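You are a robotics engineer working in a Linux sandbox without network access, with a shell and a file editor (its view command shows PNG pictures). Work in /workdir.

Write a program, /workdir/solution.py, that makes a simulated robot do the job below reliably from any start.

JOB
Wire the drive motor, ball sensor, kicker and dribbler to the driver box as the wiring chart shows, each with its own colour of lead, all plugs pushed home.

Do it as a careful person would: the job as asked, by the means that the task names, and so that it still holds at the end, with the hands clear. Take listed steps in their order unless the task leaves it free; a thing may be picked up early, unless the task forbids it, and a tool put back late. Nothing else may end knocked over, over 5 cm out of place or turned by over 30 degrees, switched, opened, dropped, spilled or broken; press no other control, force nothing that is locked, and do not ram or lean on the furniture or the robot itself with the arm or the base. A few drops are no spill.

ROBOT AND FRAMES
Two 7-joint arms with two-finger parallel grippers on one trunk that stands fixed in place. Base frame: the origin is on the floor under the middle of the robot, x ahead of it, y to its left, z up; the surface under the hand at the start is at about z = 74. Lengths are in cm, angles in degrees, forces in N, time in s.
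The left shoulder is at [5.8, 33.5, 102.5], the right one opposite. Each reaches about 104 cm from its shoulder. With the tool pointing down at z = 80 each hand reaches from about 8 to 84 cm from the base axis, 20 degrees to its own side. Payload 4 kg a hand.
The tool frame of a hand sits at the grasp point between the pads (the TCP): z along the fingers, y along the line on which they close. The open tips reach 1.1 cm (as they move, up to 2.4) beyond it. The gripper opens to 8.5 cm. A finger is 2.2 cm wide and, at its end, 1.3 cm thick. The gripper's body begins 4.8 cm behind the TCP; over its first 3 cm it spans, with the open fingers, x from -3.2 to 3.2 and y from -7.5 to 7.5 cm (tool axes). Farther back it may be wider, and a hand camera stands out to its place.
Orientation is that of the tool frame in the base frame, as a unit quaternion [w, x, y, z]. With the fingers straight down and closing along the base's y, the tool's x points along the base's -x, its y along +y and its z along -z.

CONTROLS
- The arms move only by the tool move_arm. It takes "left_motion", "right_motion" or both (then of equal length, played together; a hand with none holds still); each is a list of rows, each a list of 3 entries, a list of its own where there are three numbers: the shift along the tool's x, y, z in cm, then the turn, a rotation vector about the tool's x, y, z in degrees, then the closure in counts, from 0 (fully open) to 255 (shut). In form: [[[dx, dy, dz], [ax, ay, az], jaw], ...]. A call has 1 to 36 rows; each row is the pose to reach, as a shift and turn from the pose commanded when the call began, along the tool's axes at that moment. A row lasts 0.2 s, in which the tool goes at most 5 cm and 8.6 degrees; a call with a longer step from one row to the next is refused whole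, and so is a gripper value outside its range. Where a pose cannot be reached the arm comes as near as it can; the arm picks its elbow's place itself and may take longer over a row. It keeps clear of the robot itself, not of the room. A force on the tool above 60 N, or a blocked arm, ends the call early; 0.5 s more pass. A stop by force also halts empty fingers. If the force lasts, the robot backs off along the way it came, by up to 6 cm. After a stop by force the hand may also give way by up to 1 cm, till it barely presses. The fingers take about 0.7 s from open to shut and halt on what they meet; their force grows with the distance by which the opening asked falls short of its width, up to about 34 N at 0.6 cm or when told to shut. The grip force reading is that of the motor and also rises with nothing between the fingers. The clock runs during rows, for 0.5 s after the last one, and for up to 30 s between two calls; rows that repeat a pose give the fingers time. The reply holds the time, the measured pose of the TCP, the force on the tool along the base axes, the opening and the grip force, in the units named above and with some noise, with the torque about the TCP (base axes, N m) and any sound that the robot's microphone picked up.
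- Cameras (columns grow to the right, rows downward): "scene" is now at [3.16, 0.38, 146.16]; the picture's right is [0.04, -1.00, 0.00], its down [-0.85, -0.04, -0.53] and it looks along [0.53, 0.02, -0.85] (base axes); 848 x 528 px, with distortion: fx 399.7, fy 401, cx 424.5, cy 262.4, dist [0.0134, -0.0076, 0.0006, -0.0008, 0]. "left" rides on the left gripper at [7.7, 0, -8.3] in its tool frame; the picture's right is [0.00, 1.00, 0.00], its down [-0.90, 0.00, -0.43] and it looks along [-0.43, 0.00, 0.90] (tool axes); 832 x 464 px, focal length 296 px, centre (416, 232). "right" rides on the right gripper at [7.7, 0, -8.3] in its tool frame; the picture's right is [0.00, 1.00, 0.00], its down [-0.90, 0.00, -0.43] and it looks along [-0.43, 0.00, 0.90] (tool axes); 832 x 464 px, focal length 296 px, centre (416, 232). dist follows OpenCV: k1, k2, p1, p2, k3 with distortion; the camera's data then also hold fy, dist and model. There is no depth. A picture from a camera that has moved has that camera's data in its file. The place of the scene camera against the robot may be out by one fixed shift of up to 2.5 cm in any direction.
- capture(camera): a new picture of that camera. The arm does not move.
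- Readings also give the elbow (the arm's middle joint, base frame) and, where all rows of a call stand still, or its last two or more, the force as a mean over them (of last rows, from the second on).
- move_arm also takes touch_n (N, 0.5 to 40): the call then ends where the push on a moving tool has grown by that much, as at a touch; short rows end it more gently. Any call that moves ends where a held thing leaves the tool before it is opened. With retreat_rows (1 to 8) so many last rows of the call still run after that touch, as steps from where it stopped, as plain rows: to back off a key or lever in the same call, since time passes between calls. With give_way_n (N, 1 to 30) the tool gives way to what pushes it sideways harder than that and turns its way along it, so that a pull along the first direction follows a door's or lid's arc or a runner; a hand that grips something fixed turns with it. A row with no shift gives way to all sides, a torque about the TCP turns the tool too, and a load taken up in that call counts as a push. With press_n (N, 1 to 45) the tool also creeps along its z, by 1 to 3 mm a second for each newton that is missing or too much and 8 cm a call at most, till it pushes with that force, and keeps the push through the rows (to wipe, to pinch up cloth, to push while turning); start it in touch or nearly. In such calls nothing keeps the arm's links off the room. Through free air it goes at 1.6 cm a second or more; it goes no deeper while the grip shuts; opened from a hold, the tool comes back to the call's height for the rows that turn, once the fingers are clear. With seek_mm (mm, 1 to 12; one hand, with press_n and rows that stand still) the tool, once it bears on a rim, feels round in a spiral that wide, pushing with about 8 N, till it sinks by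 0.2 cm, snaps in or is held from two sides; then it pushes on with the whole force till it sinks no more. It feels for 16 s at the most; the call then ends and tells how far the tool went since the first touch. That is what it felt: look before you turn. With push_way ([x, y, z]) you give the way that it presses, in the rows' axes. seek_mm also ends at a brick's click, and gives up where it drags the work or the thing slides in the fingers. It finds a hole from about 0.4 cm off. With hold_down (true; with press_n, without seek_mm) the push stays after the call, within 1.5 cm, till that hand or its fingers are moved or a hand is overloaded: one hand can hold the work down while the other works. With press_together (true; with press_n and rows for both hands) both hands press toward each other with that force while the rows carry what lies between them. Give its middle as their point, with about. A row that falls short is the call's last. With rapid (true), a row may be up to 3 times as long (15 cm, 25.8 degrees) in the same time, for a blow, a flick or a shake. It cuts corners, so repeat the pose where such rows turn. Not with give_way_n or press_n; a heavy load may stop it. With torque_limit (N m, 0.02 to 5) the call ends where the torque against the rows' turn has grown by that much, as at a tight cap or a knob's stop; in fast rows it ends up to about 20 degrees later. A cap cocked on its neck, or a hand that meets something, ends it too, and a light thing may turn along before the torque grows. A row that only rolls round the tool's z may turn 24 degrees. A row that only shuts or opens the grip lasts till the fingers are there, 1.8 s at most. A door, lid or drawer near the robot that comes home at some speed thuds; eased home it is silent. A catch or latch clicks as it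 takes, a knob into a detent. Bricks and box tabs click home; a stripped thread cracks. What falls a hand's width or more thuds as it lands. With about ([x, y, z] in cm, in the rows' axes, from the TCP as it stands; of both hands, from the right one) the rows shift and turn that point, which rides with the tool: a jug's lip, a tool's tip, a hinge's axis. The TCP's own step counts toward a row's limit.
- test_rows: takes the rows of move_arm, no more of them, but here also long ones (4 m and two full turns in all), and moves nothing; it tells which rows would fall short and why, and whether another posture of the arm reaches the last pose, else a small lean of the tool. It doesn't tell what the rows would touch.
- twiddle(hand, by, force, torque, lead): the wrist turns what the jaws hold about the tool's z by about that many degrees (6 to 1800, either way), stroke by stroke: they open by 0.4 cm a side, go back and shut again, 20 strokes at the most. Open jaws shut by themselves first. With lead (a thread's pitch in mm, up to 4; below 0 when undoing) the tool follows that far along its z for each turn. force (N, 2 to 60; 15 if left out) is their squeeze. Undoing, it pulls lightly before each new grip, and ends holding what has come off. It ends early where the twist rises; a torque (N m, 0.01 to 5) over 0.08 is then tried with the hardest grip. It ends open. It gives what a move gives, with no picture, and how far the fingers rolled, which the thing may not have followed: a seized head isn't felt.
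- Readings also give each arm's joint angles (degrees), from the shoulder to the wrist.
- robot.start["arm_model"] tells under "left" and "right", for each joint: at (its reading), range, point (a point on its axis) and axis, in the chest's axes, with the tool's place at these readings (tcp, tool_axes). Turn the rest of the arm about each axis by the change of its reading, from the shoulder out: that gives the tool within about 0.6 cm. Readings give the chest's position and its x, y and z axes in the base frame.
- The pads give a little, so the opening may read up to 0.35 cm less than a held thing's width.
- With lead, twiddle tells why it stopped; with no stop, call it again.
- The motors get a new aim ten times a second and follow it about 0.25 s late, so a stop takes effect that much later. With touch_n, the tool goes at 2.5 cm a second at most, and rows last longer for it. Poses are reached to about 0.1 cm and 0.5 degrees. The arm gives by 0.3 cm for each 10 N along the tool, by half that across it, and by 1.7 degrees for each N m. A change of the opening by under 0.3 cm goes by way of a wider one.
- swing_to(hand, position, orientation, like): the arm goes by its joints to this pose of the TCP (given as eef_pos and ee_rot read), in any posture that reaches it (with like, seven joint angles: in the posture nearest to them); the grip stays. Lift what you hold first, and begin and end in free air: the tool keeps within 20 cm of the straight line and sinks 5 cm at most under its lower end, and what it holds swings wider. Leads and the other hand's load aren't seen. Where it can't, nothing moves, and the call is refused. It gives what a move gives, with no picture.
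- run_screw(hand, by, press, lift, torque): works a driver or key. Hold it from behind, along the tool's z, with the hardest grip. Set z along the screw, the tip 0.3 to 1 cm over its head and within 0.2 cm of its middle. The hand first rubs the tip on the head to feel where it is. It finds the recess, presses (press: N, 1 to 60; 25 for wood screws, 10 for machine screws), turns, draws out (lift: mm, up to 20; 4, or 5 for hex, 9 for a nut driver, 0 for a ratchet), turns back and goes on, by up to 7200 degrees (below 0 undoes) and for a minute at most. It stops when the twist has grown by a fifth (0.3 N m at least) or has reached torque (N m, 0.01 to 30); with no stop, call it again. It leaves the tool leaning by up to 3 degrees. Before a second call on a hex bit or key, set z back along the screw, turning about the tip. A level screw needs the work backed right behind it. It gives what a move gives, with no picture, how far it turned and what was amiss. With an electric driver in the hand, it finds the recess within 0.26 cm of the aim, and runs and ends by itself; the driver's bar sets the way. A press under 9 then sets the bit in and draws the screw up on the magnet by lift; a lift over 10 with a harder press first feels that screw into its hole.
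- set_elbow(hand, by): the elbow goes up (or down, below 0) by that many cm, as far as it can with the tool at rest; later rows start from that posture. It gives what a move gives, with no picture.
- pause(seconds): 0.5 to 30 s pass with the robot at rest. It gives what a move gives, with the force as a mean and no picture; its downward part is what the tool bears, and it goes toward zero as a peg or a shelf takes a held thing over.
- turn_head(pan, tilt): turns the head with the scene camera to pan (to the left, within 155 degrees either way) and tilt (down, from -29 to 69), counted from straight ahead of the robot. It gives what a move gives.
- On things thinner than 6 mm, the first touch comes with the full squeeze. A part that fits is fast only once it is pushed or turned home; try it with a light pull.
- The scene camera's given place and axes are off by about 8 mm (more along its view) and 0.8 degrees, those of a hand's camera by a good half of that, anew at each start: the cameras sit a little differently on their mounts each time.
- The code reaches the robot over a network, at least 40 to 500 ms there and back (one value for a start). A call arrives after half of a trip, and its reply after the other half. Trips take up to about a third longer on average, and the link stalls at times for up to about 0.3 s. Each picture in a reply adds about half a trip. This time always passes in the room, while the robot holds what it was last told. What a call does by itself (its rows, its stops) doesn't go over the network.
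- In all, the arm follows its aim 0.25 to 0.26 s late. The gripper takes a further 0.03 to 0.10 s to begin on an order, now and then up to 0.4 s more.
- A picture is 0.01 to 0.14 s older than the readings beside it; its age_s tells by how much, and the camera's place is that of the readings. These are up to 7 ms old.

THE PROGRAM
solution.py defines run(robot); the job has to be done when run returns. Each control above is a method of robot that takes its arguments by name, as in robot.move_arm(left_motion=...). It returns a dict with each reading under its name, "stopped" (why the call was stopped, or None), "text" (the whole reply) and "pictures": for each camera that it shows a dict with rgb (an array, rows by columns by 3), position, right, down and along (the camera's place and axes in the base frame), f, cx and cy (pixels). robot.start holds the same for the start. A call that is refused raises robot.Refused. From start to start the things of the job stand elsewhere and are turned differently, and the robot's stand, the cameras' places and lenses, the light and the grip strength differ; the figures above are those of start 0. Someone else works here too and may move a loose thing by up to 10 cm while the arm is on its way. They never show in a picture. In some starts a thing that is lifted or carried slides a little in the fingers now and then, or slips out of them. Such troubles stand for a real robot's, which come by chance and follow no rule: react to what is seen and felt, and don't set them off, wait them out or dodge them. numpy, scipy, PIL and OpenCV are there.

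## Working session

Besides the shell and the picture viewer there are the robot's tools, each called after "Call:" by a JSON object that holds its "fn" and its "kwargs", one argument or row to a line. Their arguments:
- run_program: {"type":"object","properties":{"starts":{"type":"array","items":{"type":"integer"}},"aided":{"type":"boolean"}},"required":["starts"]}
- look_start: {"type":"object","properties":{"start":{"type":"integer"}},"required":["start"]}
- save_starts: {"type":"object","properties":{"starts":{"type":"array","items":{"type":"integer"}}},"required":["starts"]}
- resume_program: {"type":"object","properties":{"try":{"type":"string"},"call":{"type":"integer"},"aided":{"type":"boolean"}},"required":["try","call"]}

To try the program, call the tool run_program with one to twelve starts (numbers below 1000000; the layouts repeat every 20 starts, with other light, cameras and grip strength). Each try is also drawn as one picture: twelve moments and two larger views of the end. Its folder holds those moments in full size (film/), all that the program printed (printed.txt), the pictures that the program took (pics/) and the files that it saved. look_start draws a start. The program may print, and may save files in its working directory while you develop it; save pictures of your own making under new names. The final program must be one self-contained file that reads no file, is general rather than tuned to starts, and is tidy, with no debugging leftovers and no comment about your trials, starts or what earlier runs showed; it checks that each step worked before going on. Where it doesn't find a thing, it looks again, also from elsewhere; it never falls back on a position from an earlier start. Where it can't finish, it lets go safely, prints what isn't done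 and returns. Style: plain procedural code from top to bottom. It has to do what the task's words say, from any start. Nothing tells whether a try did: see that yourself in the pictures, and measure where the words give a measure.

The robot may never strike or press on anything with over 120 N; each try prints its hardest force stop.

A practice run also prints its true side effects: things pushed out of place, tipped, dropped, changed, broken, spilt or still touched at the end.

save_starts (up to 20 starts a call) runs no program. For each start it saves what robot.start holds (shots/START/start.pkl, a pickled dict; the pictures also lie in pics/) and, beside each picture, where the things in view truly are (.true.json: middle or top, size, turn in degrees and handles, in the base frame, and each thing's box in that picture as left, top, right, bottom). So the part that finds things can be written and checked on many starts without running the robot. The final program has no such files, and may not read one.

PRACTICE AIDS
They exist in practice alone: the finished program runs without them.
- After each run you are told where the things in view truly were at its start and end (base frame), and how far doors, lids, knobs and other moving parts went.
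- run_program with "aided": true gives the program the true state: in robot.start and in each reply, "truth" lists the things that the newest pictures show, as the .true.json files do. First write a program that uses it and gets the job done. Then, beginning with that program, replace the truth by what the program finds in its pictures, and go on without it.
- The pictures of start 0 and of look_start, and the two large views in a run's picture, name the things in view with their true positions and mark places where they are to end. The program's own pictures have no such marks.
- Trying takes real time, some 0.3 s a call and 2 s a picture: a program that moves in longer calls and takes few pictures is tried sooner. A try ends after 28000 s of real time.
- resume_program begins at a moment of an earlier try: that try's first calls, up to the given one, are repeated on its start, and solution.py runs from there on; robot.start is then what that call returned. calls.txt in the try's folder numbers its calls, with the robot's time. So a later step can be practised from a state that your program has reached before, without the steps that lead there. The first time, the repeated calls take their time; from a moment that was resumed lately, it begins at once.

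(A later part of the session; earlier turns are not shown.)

View /tmp/v115.png

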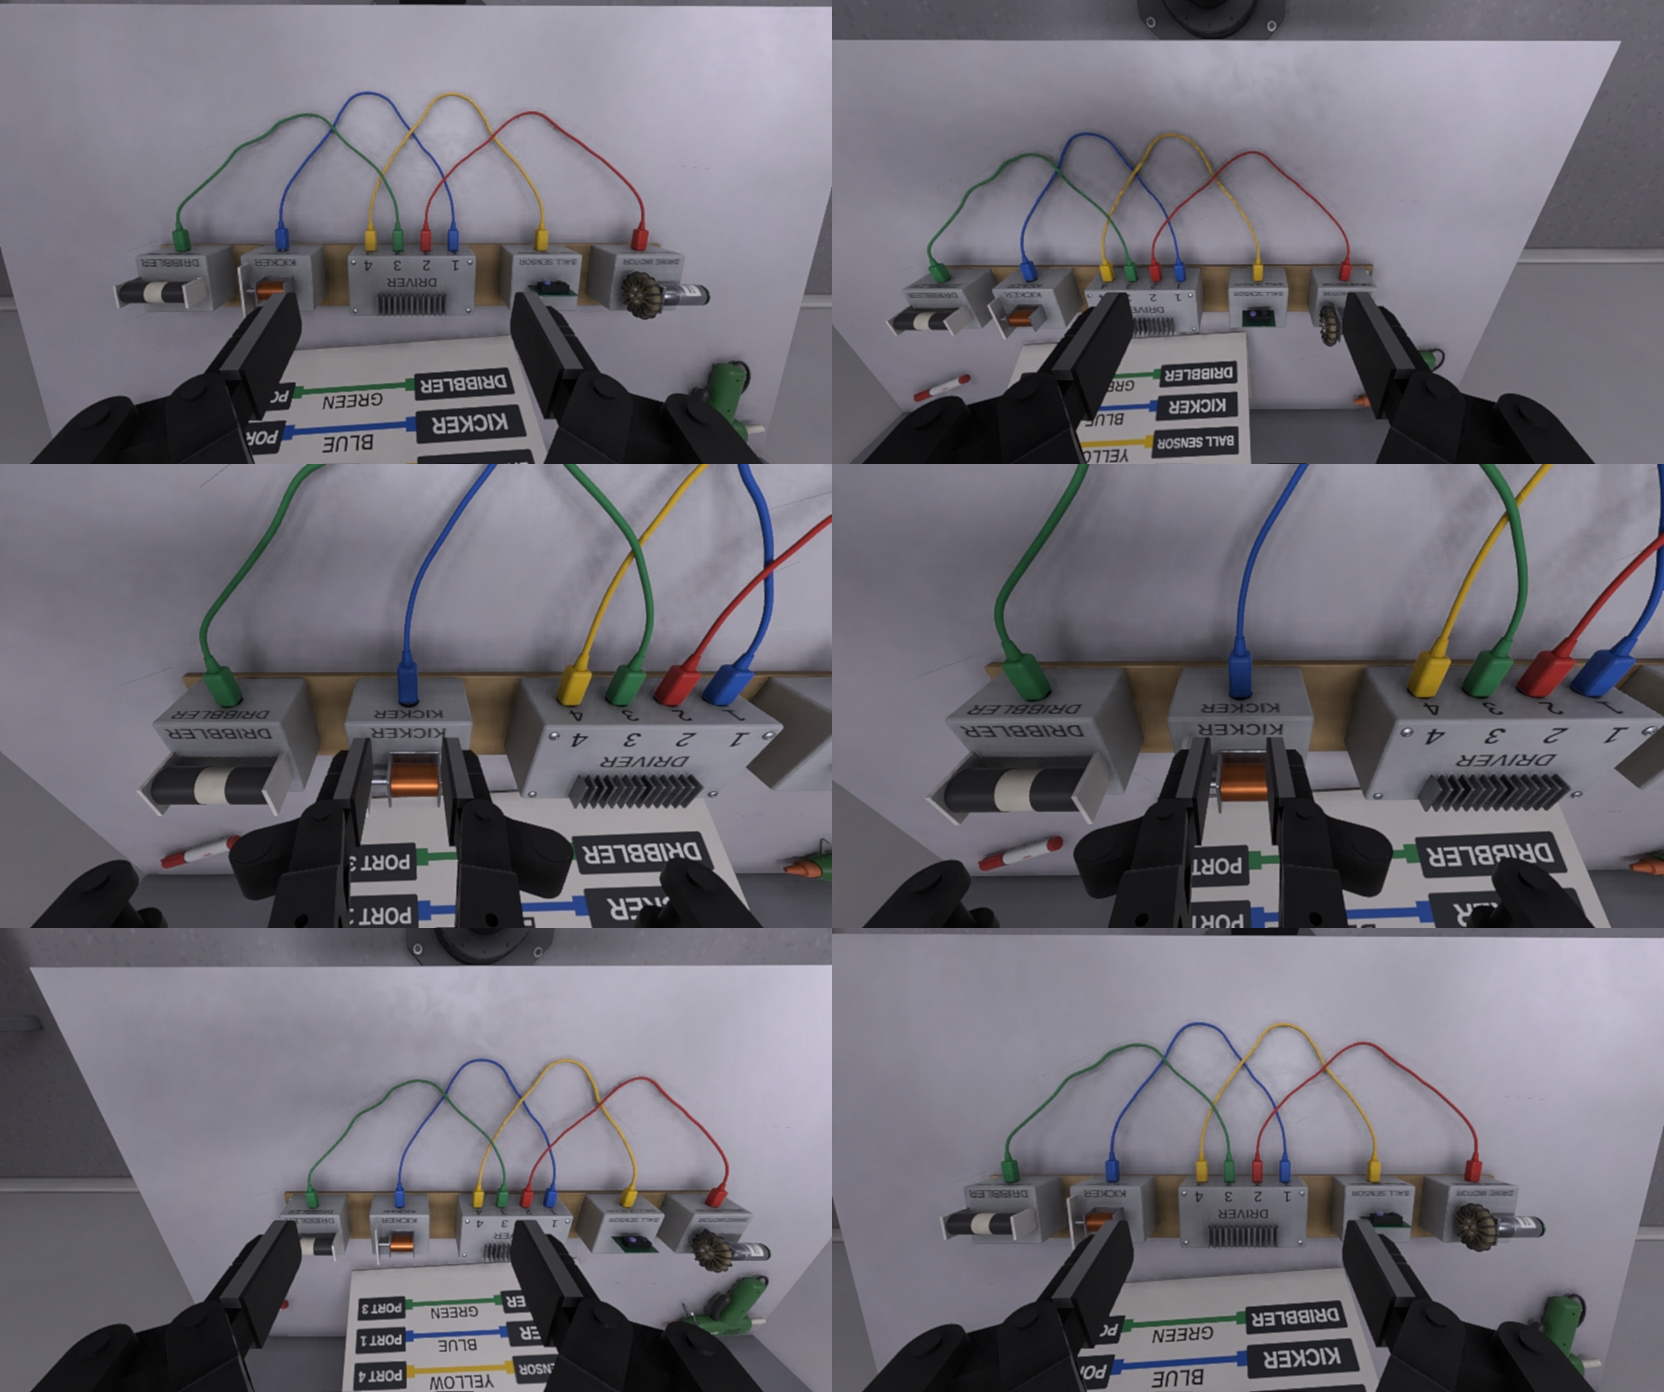

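Call:
{"fn": "run_program", "kwargs": {
  "starts": [120,121,122,123,124,125,126,127,128,129]
}}

```text
start 120: the program ran to its end; ended at 994 s after 500 calls; force stops 0; side effects: none; picture: runs/027_start120/film.png
truly, at the start (base frame, cm): red lead middle [32.9, 18.1, 74.3]; red plug middle [31.0, 5.3, 74.7], turned 102.0 degrees; red plug middle [36.2, 5.5, 74.7], turned 50.0 degrees; yellow lead middle [39.9, -27.3, 74.4]; yellow plug middle [41.5, -14.2, 74.7], turned -110.0 degrees; yellow plug middle [46.5, -15.8, 74.7], turned 178.0 degrees; blue lead middle [45.1, 20.0, 74.3]; blue plug middle [46.4, 7.1, 74.7], turned -179.0 degrees; blue plug middle [51.4, 8.6, 74.7], turned 164.0 degrees; green lead middle [40.6, -13.1, 74.3]; green plug middle [40.4, -0.1, 74.7], turned 121.0 degrees; green plug middle [45.5, -1.2, 74.7], turned 90.0 degrees; wiring chart middle [74.7, -3.2, 87.3], turned -88.0 degrees
truly, at the end (base frame, cm): red lead middle [42.3, 15.9, 76.4]; red plug middle [52.5, 1.8, 78.4], turned -9.0 degrees; red plug middle [52.6, 30.0, 78.3], turned 21.0 degrees; yellow lead middle [41.3, 5.9, 76.0]; yellow plug middle [52.8, 17.0, 78.3], turned -89.0 degrees; yellow plug middle [52.8, -5.4, 78.3], turned 48.0 degrees; blue lead middle [41.4, -5.6, 76.2]; blue plug middle [52.5, -17.0, 78.4], turned -21.0 degrees; blue plug middle [52.5, 5.4, 78.4], turned -12.0 degrees; green lead middle [42.3, -16.0, 76.3]; green plug middle [52.5, -1.8, 78.4], turned -162.0 degrees; green plug middle [52.6, -30.0, 78.3], turned -13.0 degrees
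left camera set on the sockets to 0.05 px
right camera set on the sockets to 0.04 px
The red lead joins sockets 1 and 4 from the left.
The yellow lead joins sockets 2 and 6 from the left.
The blue lead joins sockets 3 and 7 from the left.
The green lead joins sockets 5 and 8 from the left.
left hand: drag, blue lead
left hand: drag, red lead
left hand: plug in, yellow lead
left hand: drag, yellow lead
right hand: drag, green lead
right hand: plug in, yellow lead
left hand: plug in, blue lead
left hand: drag, blue lead
left hand: plug in, blue lead
left hand: plug in, red lead
left hand: plug in, red lead
right hand: plug in, green lead
right hand: plug in, green lead
right hand: push again, green lead
All eight plugs are home.

start 121: the program ran to its end; ended at 915 s after 467 calls; force stops 0; side effects: none; picture: runs/027_start121/film.png
truly, at the start (base frame, cm): red lead middle [38.9, 20.9, 74.3]; red plug middle [42.1, 8.4, 74.7], turned 125.0 degrees; red plug middle [46.8, 10.6, 74.7], turned 72.0 degrees; yellow lead middle [41.2, -17.5, 74.3]; yellow plug middle [44.4, -4.3, 74.7], turned 3.0 degrees; yellow plug middle [48.7, -7.2, 74.7], turned -105.0 degrees; blue lead middle [61.0, 21.7, 74.3]; blue plug middle [57.1, 9.8, 74.7], turned 80.0 degrees; blue plug middle [62.1, 8.5, 74.7], turned 87.0 degrees; green lead middle [42.6, -31.0, 74.4]; green plug middle [39.6, -17.5, 74.7], turned -86.0 degrees; green plug middle [47.3, -19.2, 74.7], turned -96.0 degrees
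truly, at the end (base frame, cm): red lead middle [52.2, 10.8, 76.4]; red plug middle [62.5, -3.2, 78.4], turned -26.0 degrees; red plug middle [62.5, 25.0, 78.4], turned -31.0 degrees; yellow lead middle [51.3, -0.5, 75.9]; yellow plug middle [62.8, 12.0, 78.3], turned -79.0 degrees; yellow plug middle [62.8, -10.4, 78.3], turned -64.0 degrees; blue lead middle [51.2, -12.1, 76.0]; blue plug middle [62.5, -22.0, 78.4], turned 6.0 degrees; blue plug middle [62.5, 0.3, 78.3], turned 108.0 degrees; green lead middle [52.2, -20.7, 76.5]; green plug middle [62.5, -6.8, 78.4], turned 168.0 degrees; green plug middle [62.5, -35.0, 78.3], turned -161.0 degrees
left camera set on the sockets to 0.06 px
right camera set on the sockets to 0.06 px
The red lead joins sockets 1 and 4 from the left.
The yellow lead joins sockets 2 and 6 from the left.
The blue lead joins sockets 3 and 7 from the left.
The green lead joins sockets 5 and 8 from the left.
left hand: drag, red lead
right hand: drag, green lead
left hand: drag, blue lead
left hand: plug in, yellow lead
right hand: plug in, yellow lead
left hand: plug in, blue lead
right hand: plug in, blue lead
left hand: plug in, red lead
left hand: plug in, red lead
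right hand: plug in, green lead
right hand: drag, green lead
left hand: plug in, green lead
All eight plugs are home.

start 122: the program ran to its end; ended at 1071 s after 543 calls; force stops 0; side effects: none; picture: runs/027_start122/film.png
truly, at the start (base frame, cm): red lead middle [28.7, 18.9, 74.3]; red plug middle [23.3, 7.1, 74.7], turned 86.0 degrees; red plug middle [28.4, 5.9, 74.7], turned 34.0 degrees; yellow lead middle [42.5, -18.3, 74.3]; yellow plug middle [33.2, -9.2, 74.7], turned -58.0 degrees; yellow plug middle [37.3, -6.1, 74.7], turned -19.0 degrees; blue lead middle [43.6, 27.9, 74.3]; blue plug middle [38.4, 16.0, 74.7], turned 151.0 degrees; blue plug middle [43.4, 14.9, 74.7], turned 135.0 degrees; green lead middle [29.8, -13.7, 74.3]; green plug middle [25.2, -1.7, 74.7], turned 124.0 degrees; green plug middle [30.3, -0.6, 74.7], turned 88.0 degrees; wiring chart middle [72.6, -0.7, 87.3], turned -82.0 degrees
truly, at the end (base frame, cm): red lead middle [40.0, 21.1, 76.0]; red plug middle [47.5, 35.0, 78.4], turned 3.0 degrees; red plug middle [47.5, 6.8, 78.4], turned -27.0 degrees; yellow lead middle [37.3, 12.8, 76.3]; yellow plug middle [47.8, 22.0, 78.3], turned -71.0 degrees; yellow plug middle [47.8, -0.4, 78.3], turned -51.0 degrees; blue lead middle [38.5, 0.0, 77.4]; blue plug middle [47.5, -12.0, 78.4], turned -91.0 degrees; blue plug middle [47.5, 10.4, 78.3], turned -82.0 degrees; green lead middle [37.3, -10.5, 76.7]; green plug middle [47.5, 3.2, 78.4], turned 157.0 degrees; green plug middle [47.5, -25.0, 78.4], turned 173.0 degrees
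left camera set on the sockets to 0.06 px
right camera set on the sockets to 0.07 px
The red lead joins sockets 1 and 4 from the left.
The yellow lead joins sockets 2 and 6 from the left.
The blue lead joins sockets 3 and 7 from the left.
The green lead joins sockets 5 and 8 from the left.
left hand: drag, blue lead
  that did not work; looking again
left hand: drag, green lead
left hand: drag, red lead
left hand: drag, blue lead
right hand: plug in, yellow lead
right hand: plug in, yellow lead
left hand: plug in, blue lead
left hand: drag, blue lead
left hand: drag, blue lead
left hand: plug in, blue lead
left hand: drag, red lead
  that did not work; looking again
left hand: drag, red lead
left hand: plug in, red lead
left hand: plug in, red lead
right hand: plug in, green lead
left hand: plug in, green lead
All eight plugs are home.

start 123: the program ran to its end; ended at 887 s after 427 calls; force stops 0; side effects: none; picture: runs/027_start123/film.png
truly, at the start (base frame, cm): red lead middle [40.5, 6.0, 74.3]; red plug middle [41.1, -7.0, 74.7], turned -99.0 degrees; red plug middle [46.0, -5.8, 74.7], turned 123.0 degrees; yellow lead middle [60.4, -28.4, 74.3]; yellow plug middle [55.4, -16.5, 74.7], turned -80.0 degrees; yellow plug middle [60.4, -15.0, 74.7], turned 39.0 degrees; blue lead middle [49.5, 7.8, 74.3]; blue plug middle [53.1, -4.6, 74.7], turned -66.0 degrees; blue plug middle [57.8, -2.2, 74.7], turned 151.0 degrees; green lead middle [44.7, -29.7, 74.3]; green plug middle [41.5, -17.1, 74.7], turned 175.0 degrees; green plug middle [46.7, -16.9, 74.7], turned 108.0 degrees
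truly, at the end (base frame, cm): red lead middle [52.2, 5.8, 76.4]; red plug middle [62.6, -8.2, 78.4], turned -23.0 degrees; red plug middle [62.5, 20.0, 78.4], turned -7.0 degrees; yellow lead middle [51.2, -4.1, 76.1]; yellow plug middle [62.8, 7.0, 78.3], turned -92.0 degrees; yellow plug middle [62.8, -15.4, 78.3], turned -107.0 degrees; blue lead middle [51.2, -15.5, 76.1]; blue plug middle [62.5, -27.0, 78.4], turned -1.0 degrees; blue plug middle [62.5, -4.6, 78.3], turned 27.0 degrees; green lead middle [52.3, -25.8, 76.4]; green plug middle [62.5, -11.8, 78.4], turned -167.0 degrees; green plug middle [62.5, -40.0, 78.4], turned 171.0 degrees
left camera set on the sockets to 0.07 px
right camera set on the sockets to 0.08 px
The red lead joins sockets 1 and 4 from the left.
The yellow lead joins sockets 2 and 6 from the left.
The blue lead joins sockets 3 and 7 from the left.
The green lead joins sockets 5 and 8 from the left.
right hand: drag, yellow lead
right hand: drag, green lead
right hand: drag, red lead
right hand: plug in, blue lead
right hand: plug in, blue lead
right hand: plug in, yellow lead
right hand: plug in, yellow lead
left hand: plug in, red lead
left hand: plug in, red lead
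right hand: drag, green lead
right hand: plug in, green lead
right hand: plug in, green lead
All eight plugs are home.

start 124: the program ran to its end; ended at 933 s after 415 calls; force stops 0; side effects: none; picture: runs/027_start124/film.png
truly, at the start (base frame, cm): red lead middle [26.7, 21.1, 74.3]; red plug middle [25.7, 8.1, 74.7], turned 106.0 degrees; red plug middle [30.8, 8.8, 74.7], turned 54.0 degrees; yellow lead middle [43.2, -28.4, 74.3]; yellow plug middle [39.5, -15.7, 74.7], turned -93.0 degrees; yellow plug middle [44.7, -15.2, 74.7], turned -81.0 degrees; blue lead middle [42.0, 15.1, 74.3]; blue plug middle [36.3, 3.4, 74.7], turned 149.0 degrees; blue plug middle [41.3, 2.1, 74.7], turned 132.0 degrees; green lead middle [35.5, -35.0, 74.3]; green plug middle [32.6, -22.4, 74.7], turned 173.0 degrees; green plug middle [37.8, -22.3, 74.7], turned 107.0 degrees; wiring chart middle [71.7, -8.5, 87.3], turned -80.0 degrees
truly, at the end (base frame, cm): red lead middle [37.3, 10.9, 76.5]; red plug middle [47.5, -3.2, 78.4], turned -8.0 degrees; red plug middle [47.5, 25.0, 78.4], turned -22.0 degrees; yellow lead middle [36.2, 0.4, 76.1]; yellow plug middle [47.8, 12.0, 78.3], turned -117.0 degrees; yellow plug middle [47.8, -10.4, 78.3], turned -98.0 degrees; blue lead middle [36.3, -10.5, 76.0]; blue plug middle [47.6, -22.0, 78.3], turned -44.0 degrees; blue plug middle [47.5, 0.4, 78.3], turned 19.0 degrees; green lead middle [37.3, -20.9, 76.4]; green plug middle [47.5, -6.8, 78.4], turned -166.0 degrees; green plug middle [47.6, -35.0, 78.4], turned 170.0 degrees
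left camera set on the sockets to 0.06 px
right camera set on the sockets to 0.07 px
The red lead joins sockets 1 and 4 from the left.
The yellow lead joins sockets 2 and 6 from the left.
The blue lead joins sockets 3 and 7 from the left.
The green lead joins sockets 5 and 8 from the left.
right hand: drag, red lead
right hand: drag, green lead
right hand: drag, yellow lead
left hand: plug in, blue lead
left hand: plug in, blue lead
right hand: plug in, yellow lead
right hand: plug in, yellow lead
left hand: plug in, red lead
left hand: plug in, red lead
right hand: plug in, green lead
right hand: plug in, green lead
All eight plugs are home.

start 125: the program ran to its end; ended at 932 s after 449 calls; force stops 0; side effects: none; picture: runs/027_start125/film.png
truly, at the start (base frame, cm): red lead middle [38.5, 28.2, 74.3]; red plug middle [32.4, 16.7, 74.7], turned 82.0 degrees; red plug middle [37.3, 15.2, 74.7], turned 30.0 degrees; yellow lead middle [49.3, -19.9, 74.3]; yellow plug middle [42.5, -8.6, 74.7], turned -78.0 degrees; yellow plug middle [47.4, -6.8, 74.7], turned -66.0 degrees; blue lead middle [53.5, 30.3, 74.3]; blue plug middle [46.0, 19.7, 74.7], turned 140.0 degrees; blue plug middle [50.8, 17.6, 74.7], turned 123.0 degrees; green lead middle [33.2, -12.8, 74.3]; green plug middle [33.8, 0.2, 74.7], turned 158.0 degrees; green plug middle [38.8, -1.1, 74.7], turned 91.0 degrees; wiring chart middle [79.0, 13.2, 87.3], turned -91.0 degrees
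truly, at the end (base frame, cm): red lead middle [47.3, 20.9, 76.4]; red plug middle [57.5, 6.8, 78.4], turned -12.0 degrees; red plug middle [57.5, 35.0, 78.4], turned 36.0 degrees; yellow lead middle [47.4, 7.5, 76.2]; yellow plug middle [57.8, 22.0, 78.3], turned 86.0 degrees; yellow plug middle [57.8, -0.4, 78.3], turned -79.0 degrees; blue lead middle [46.8, 1.1, 76.2]; blue plug middle [57.5, -12.0, 78.4], turned -34.0 degrees; blue plug middle [57.5, 10.4, 78.2], turned -163.0 degrees; green lead middle [47.3, -10.9, 76.4]; green plug middle [57.5, 3.2, 78.4], turned -161.0 degrees; green plug middle [57.5, -25.0, 78.4], turned -178.0 degrees
left camera set on the sockets to 0.08 px
right camera set on the sockets to 0.07 px
The red lead joins sockets 1 and 4 from the left.
The yellow lead joins sockets 2 and 6 from the left.
The blue lead joins sockets 3 and 7 from the left.
The green lead joins sockets 5 and 8 from the left.
left hand: drag, blue lead
right hand: drag, green lead
left hand: drag, red lead
right hand: plug in, yellow lead
right hand: plug in, yellow lead
left hand: plug in, blue lead
left hand: plug in, blue lead
right hand: plug in, green lead
right hand: plug in, green lead
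left hand: plug in, red lead
left hand: plug in, red lead
left hand: push again, blue lead
All eight plugs are home.

start 126: the program ran to its end; ended at 1062 s after 528 calls; force stops 0; side effects: none; picture: runs/027_start126/film.png
truly, at the start (base frame, cm): red lead middle [35.0, 26.3, 74.3]; red plug middle [25.0, 18.0, 74.7], turned -152.0 degrees; red plug middle [29.1, 14.8, 74.7], turned 37.0 degrees; yellow lead middle [34.9, -13.2, 74.4]; yellow plug middle [40.3, -1.1, 74.7], turned -45.0 degrees; yellow plug middle [44.5, -4.2, 74.7], turned -38.0 degrees; blue lead middle [30.7, 13.9, 74.3]; blue plug middle [29.2, 0.9, 74.7], turned 114.0 degrees; blue plug middle [34.3, 2.0, 74.7], turned 13.0 degrees; green lead middle [29.1, -24.3, 74.3]; green plug middle [24.9, -12.0, 74.7], turned 174.0 degrees; green plug middle [30.1, -11.3, 74.7], turned 108.0 degrees; wiring chart middle [72.5, 4.3, 87.3], turned -99.0 degrees
truly, at the end (base frame, cm): red lead middle [42.5, 17.1, 77.1]; red plug middle [47.5, 1.9, 78.4], turned 30.0 degrees; red plug middle [47.5, 30.0, 78.3], turned -4.0 degrees; yellow lead middle [36.5, 4.3, 75.8]; yellow plug middle [47.8, 17.0, 78.3], turned -73.0 degrees; yellow plug middle [47.8, -5.4, 78.3], turned -9.0 degrees; blue lead middle [37.2, -9.1, 76.1]; blue plug middle [47.6, -17.0, 78.2], turned 179.0 degrees; blue plug middle [47.5, 5.3, 78.3], turned 177.0 degrees; green lead middle [40.4, -15.2, 76.1]; green plug middle [47.5, -29.9, 78.3], turned 101.0 degrees; green plug middle [47.5, -1.8, 78.4], turned -90.0 degrees
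left camera set on the sockets to 0.08 px
right camera set on the sockets to 0.07 px
The red lead joins sockets 1 and 4 from the left.
The yellow lead joins sockets 2 and 6 from the left.
The blue lead joins sockets 3 and 7 from the left.
The green lead joins sockets 5 and 8 from the left.
right hand: drag, yellow lead
right hand: drag, green lead
left hand: plug in, blue lead
left hand: plug in, blue lead
left hand: drag, red lead
right hand: plug in, yellow lead
right hand: plug in, yellow lead
right hand: plug in, green lead
right hand: drag, green lead
left hand: drag, green lead
left hand: plug in, green lead
right hand: plug in, red lead
left hand: plug in, red lead
left hand: push again, blue lead
All eight plugs are home.

start 127: the program ran to its end; ended at 970 s after 455 calls; force stops 0; side effects: none; picture: runs/027_start127/film.png
truly, at the start (base frame, cm): red lead middle [30.8, 26.4, 74.3]; red plug middle [26.1, 14.3, 74.7], turned 89.0 degrees; red plug middle [31.2, 13.5, 74.7], turned 37.0 degrees; yellow lead middle [38.0, -13.3, 74.3]; yellow plug middle [37.9, -0.1, 74.7], turned -117.0 degrees; yellow plug middle [43.0, -1.1, 74.7], turned -101.0 degrees; blue lead middle [48.5, 31.1, 74.3]; blue plug middle [41.0, 20.6, 74.7], turned 83.0 degrees; blue plug middle [45.7, 18.3, 74.7], turned 70.0 degrees; green lead middle [34.2, -4.8, 74.3]; green plug middle [32.1, 5.8, 74.7], turned -149.0 degrees; green plug middle [36.7, 8.3, 74.7], turned 61.0 degrees
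truly, at the end (base frame, cm): red lead middle [42.6, 26.8, 76.5]; red plug middle [52.5, 11.8, 78.4], turned 35.0 degrees; red plug middle [52.5, 40.0, 78.4], turned -10.0 degrees; yellow lead middle [41.3, 15.4, 75.9]; yellow plug middle [52.8, 27.0, 78.3], turned 67.0 degrees; yellow plug middle [52.8, 4.6, 78.3], turned -73.0 degrees; blue lead middle [41.2, 4.7, 76.1]; blue plug middle [52.5, -7.0, 78.4], turned -36.0 degrees; blue plug middle [52.5, 15.4, 78.4], turned 3.0 degrees; green lead middle [42.5, -5.1, 76.4]; green plug middle [52.5, 8.2, 78.4], turned -144.0 degrees; green plug middle [52.5, -20.0, 78.4], turned -155.0 degrees
left camera set on the sockets to 0.06 px
right camera set on the sockets to 0.10 px
The red lead joins sockets 1 and 4 from the left.
The yellow lead joins sockets 2 and 6 from the left.
The blue lead joins sockets 3 and 7 from the left.
The green lead joins sockets 5 and 8 from the left.
left hand: drag, blue lead
left hand: drag, red lead
right hand: plug in, yellow lead
right hand: drag, green lead
left hand: plug in, yellow lead
left hand: plug in, blue lead
left hand: plug in, blue lead
right hand: plug in, green lead
right hand: plug in, green lead
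right hand: plug in, red lead
left hand: drag, red lead
left hand: plug in, red lead
All eight plugs are home.

start 128: the program ran to its end; ended at 812 s after 417 calls; force stops 0; side effects: none; picture: runs/027_start128/film.png
truly, at the start (base frame, cm): red lead middle [25.0, 26.1, 74.2]; red plug middle [26.5, 13.2, 74.7], turned -73.0 degrees; red plug middle [31.4, 14.8, 74.7], turned -165.0 degrees; yellow lead middle [45.6, -30.8, 74.3]; yellow plug middle [42.4, -18.0, 74.7], turned -95.0 degrees; yellow plug middle [47.6, -17.7, 74.7], turned -83.0 degrees; blue lead middle [39.0, 9.8, 74.3]; blue plug middle [43.9, -2.4, 74.7], turned 138.0 degrees; blue plug middle [48.1, 0.7, 74.7], turned 127.0 degrees; green lead middle [25.9, -22.5, 74.2]; green plug middle [30.8, -10.5, 74.7], turned -29.0 degrees; green plug middle [35.1, -13.3, 74.7], turned -26.0 degrees; wiring chart middle [74.5, 2.8, 87.3], turned -92.0 degrees
truly, at the end (base frame, cm): red lead middle [42.2, 15.9, 76.5]; red plug middle [52.5, 1.8, 78.4], turned 3.0 degrees; red plug middle [52.5, 30.0, 78.4], turned 15.0 degrees; yellow lead middle [41.2, 5.8, 76.1]; yellow plug middle [52.8, 17.0, 78.3], turned -125.0 degrees; yellow plug middle [52.8, -5.4, 78.3], turned -89.0 degrees; blue lead middle [41.2, -5.3, 76.0]; blue plug middle [52.5, -16.9, 78.3], turned -42.0 degrees; blue plug middle [52.5, 5.4, 78.3], turned 35.0 degrees; green lead middle [42.3, -15.9, 76.4]; green plug middle [52.5, -1.8, 78.4], turned 172.0 degrees; green plug middle [52.5, -30.0, 78.4], turned -138.0 degrees
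left camera set on the sockets to 0.08 px
right camera set on the sockets to 0.09 px
The red lead joins sockets 1 and 4 from the left.
The yellow lead joins sockets 2 and 6 from the left.
The blue lead joins sockets 3 and 7 from the left.
The green lead joins sockets 5 and 8 from the left.
right hand: drag, yellow lead
right hand: drag, green lead
right hand: plug in, blue lead
right hand: plug in, blue lead
right hand: plug in, yellow lead
right hand: drag, yellow lead
right hand: plug in, yellow lead
left hand: plug in, red lead
right hand: plug in, red lead
right hand: plug in, green lead
right hand: plug in, green lead
All eight plugs are home.

start 129: the program ran to its end; ended at 1019 s after 445 calls; force stops 0; side effects: none; picture: runs/027_start129/film.png
truly, at the start (base frame, cm): red lead middle [27.1, 19.5, 74.3]; red plug middle [27.3, 6.5, 74.7], turned 111.0 degrees; red plug middle [32.4, 7.6, 74.7], turned 59.0 degrees; yellow lead middle [49.0, -14.3, 74.3]; yellow plug middle [42.5, -3.4, 74.7], turned -75.0 degrees; yellow plug middle [47.2, -1.0, 74.7], turned 116.0 degrees; blue lead middle [51.5, 34.8, 74.3]; blue plug middle [47.6, 23.7, 74.7], turned -18.0 degrees; blue plug middle [52.2, 21.3, 74.7], turned 138.0 degrees; green lead middle [45.5, -25.1, 74.3]; green plug middle [41.7, -12.7, 74.7], turned 177.0 degrees; green plug middle [46.9, -12.2, 74.7], turned -99.0 degrees; wiring chart middle [80.8, 12.7, 87.3], turned -90.0 degrees
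truly, at the end (base frame, cm): red lead middle [42.7, 21.2, 76.5]; red plug middle [52.5, 6.8, 78.4], turned 32.0 degrees; red plug middle [52.5, 35.0, 78.4], turned 16.0 degrees; yellow lead middle [41.4, 10.4, 75.7]; yellow plug middle [52.8, 22.0, 78.3], turned -97.0 degrees; yellow plug middle [52.8, -0.4, 78.3], turned -59.0 degrees; blue lead middle [43.8, -1.3, 76.7]; blue plug middle [52.5, -12.0, 78.4], turned -90.0 degrees; blue plug middle [52.5, 10.4, 78.3], turned -23.0 degrees; green lead middle [42.3, -10.9, 76.4]; green plug middle [52.5, 3.2, 78.4], turned -155.0 degrees; green plug middle [52.5, -25.0, 78.4], turned 179.0 degrees
left camera set on the sockets to 0.08 px
right camera set on the sockets to 0.11 px
The red lead joins sockets 1 and 4 from the left.
The yellow lead joins sockets 2 and 6 from the left.
The blue lead joins sockets 3 and 7 from the left.
The green lead joins sockets 5 and 8 from the left.
left hand: drag, blue lead
left hand: drag, red lead
right hand: plug in, yellow lead
right hand: drag, green lead
right hand: plug in, yellow lead
left hand: plug in, blue lead
left hand: plug in, blue lead
right hand: plug in, red lead
right hand: drag, red lead
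left hand: plug in, red lead
right hand: plug in, green lead
right hand: plug in, green lead
All eight plugs are home.
```

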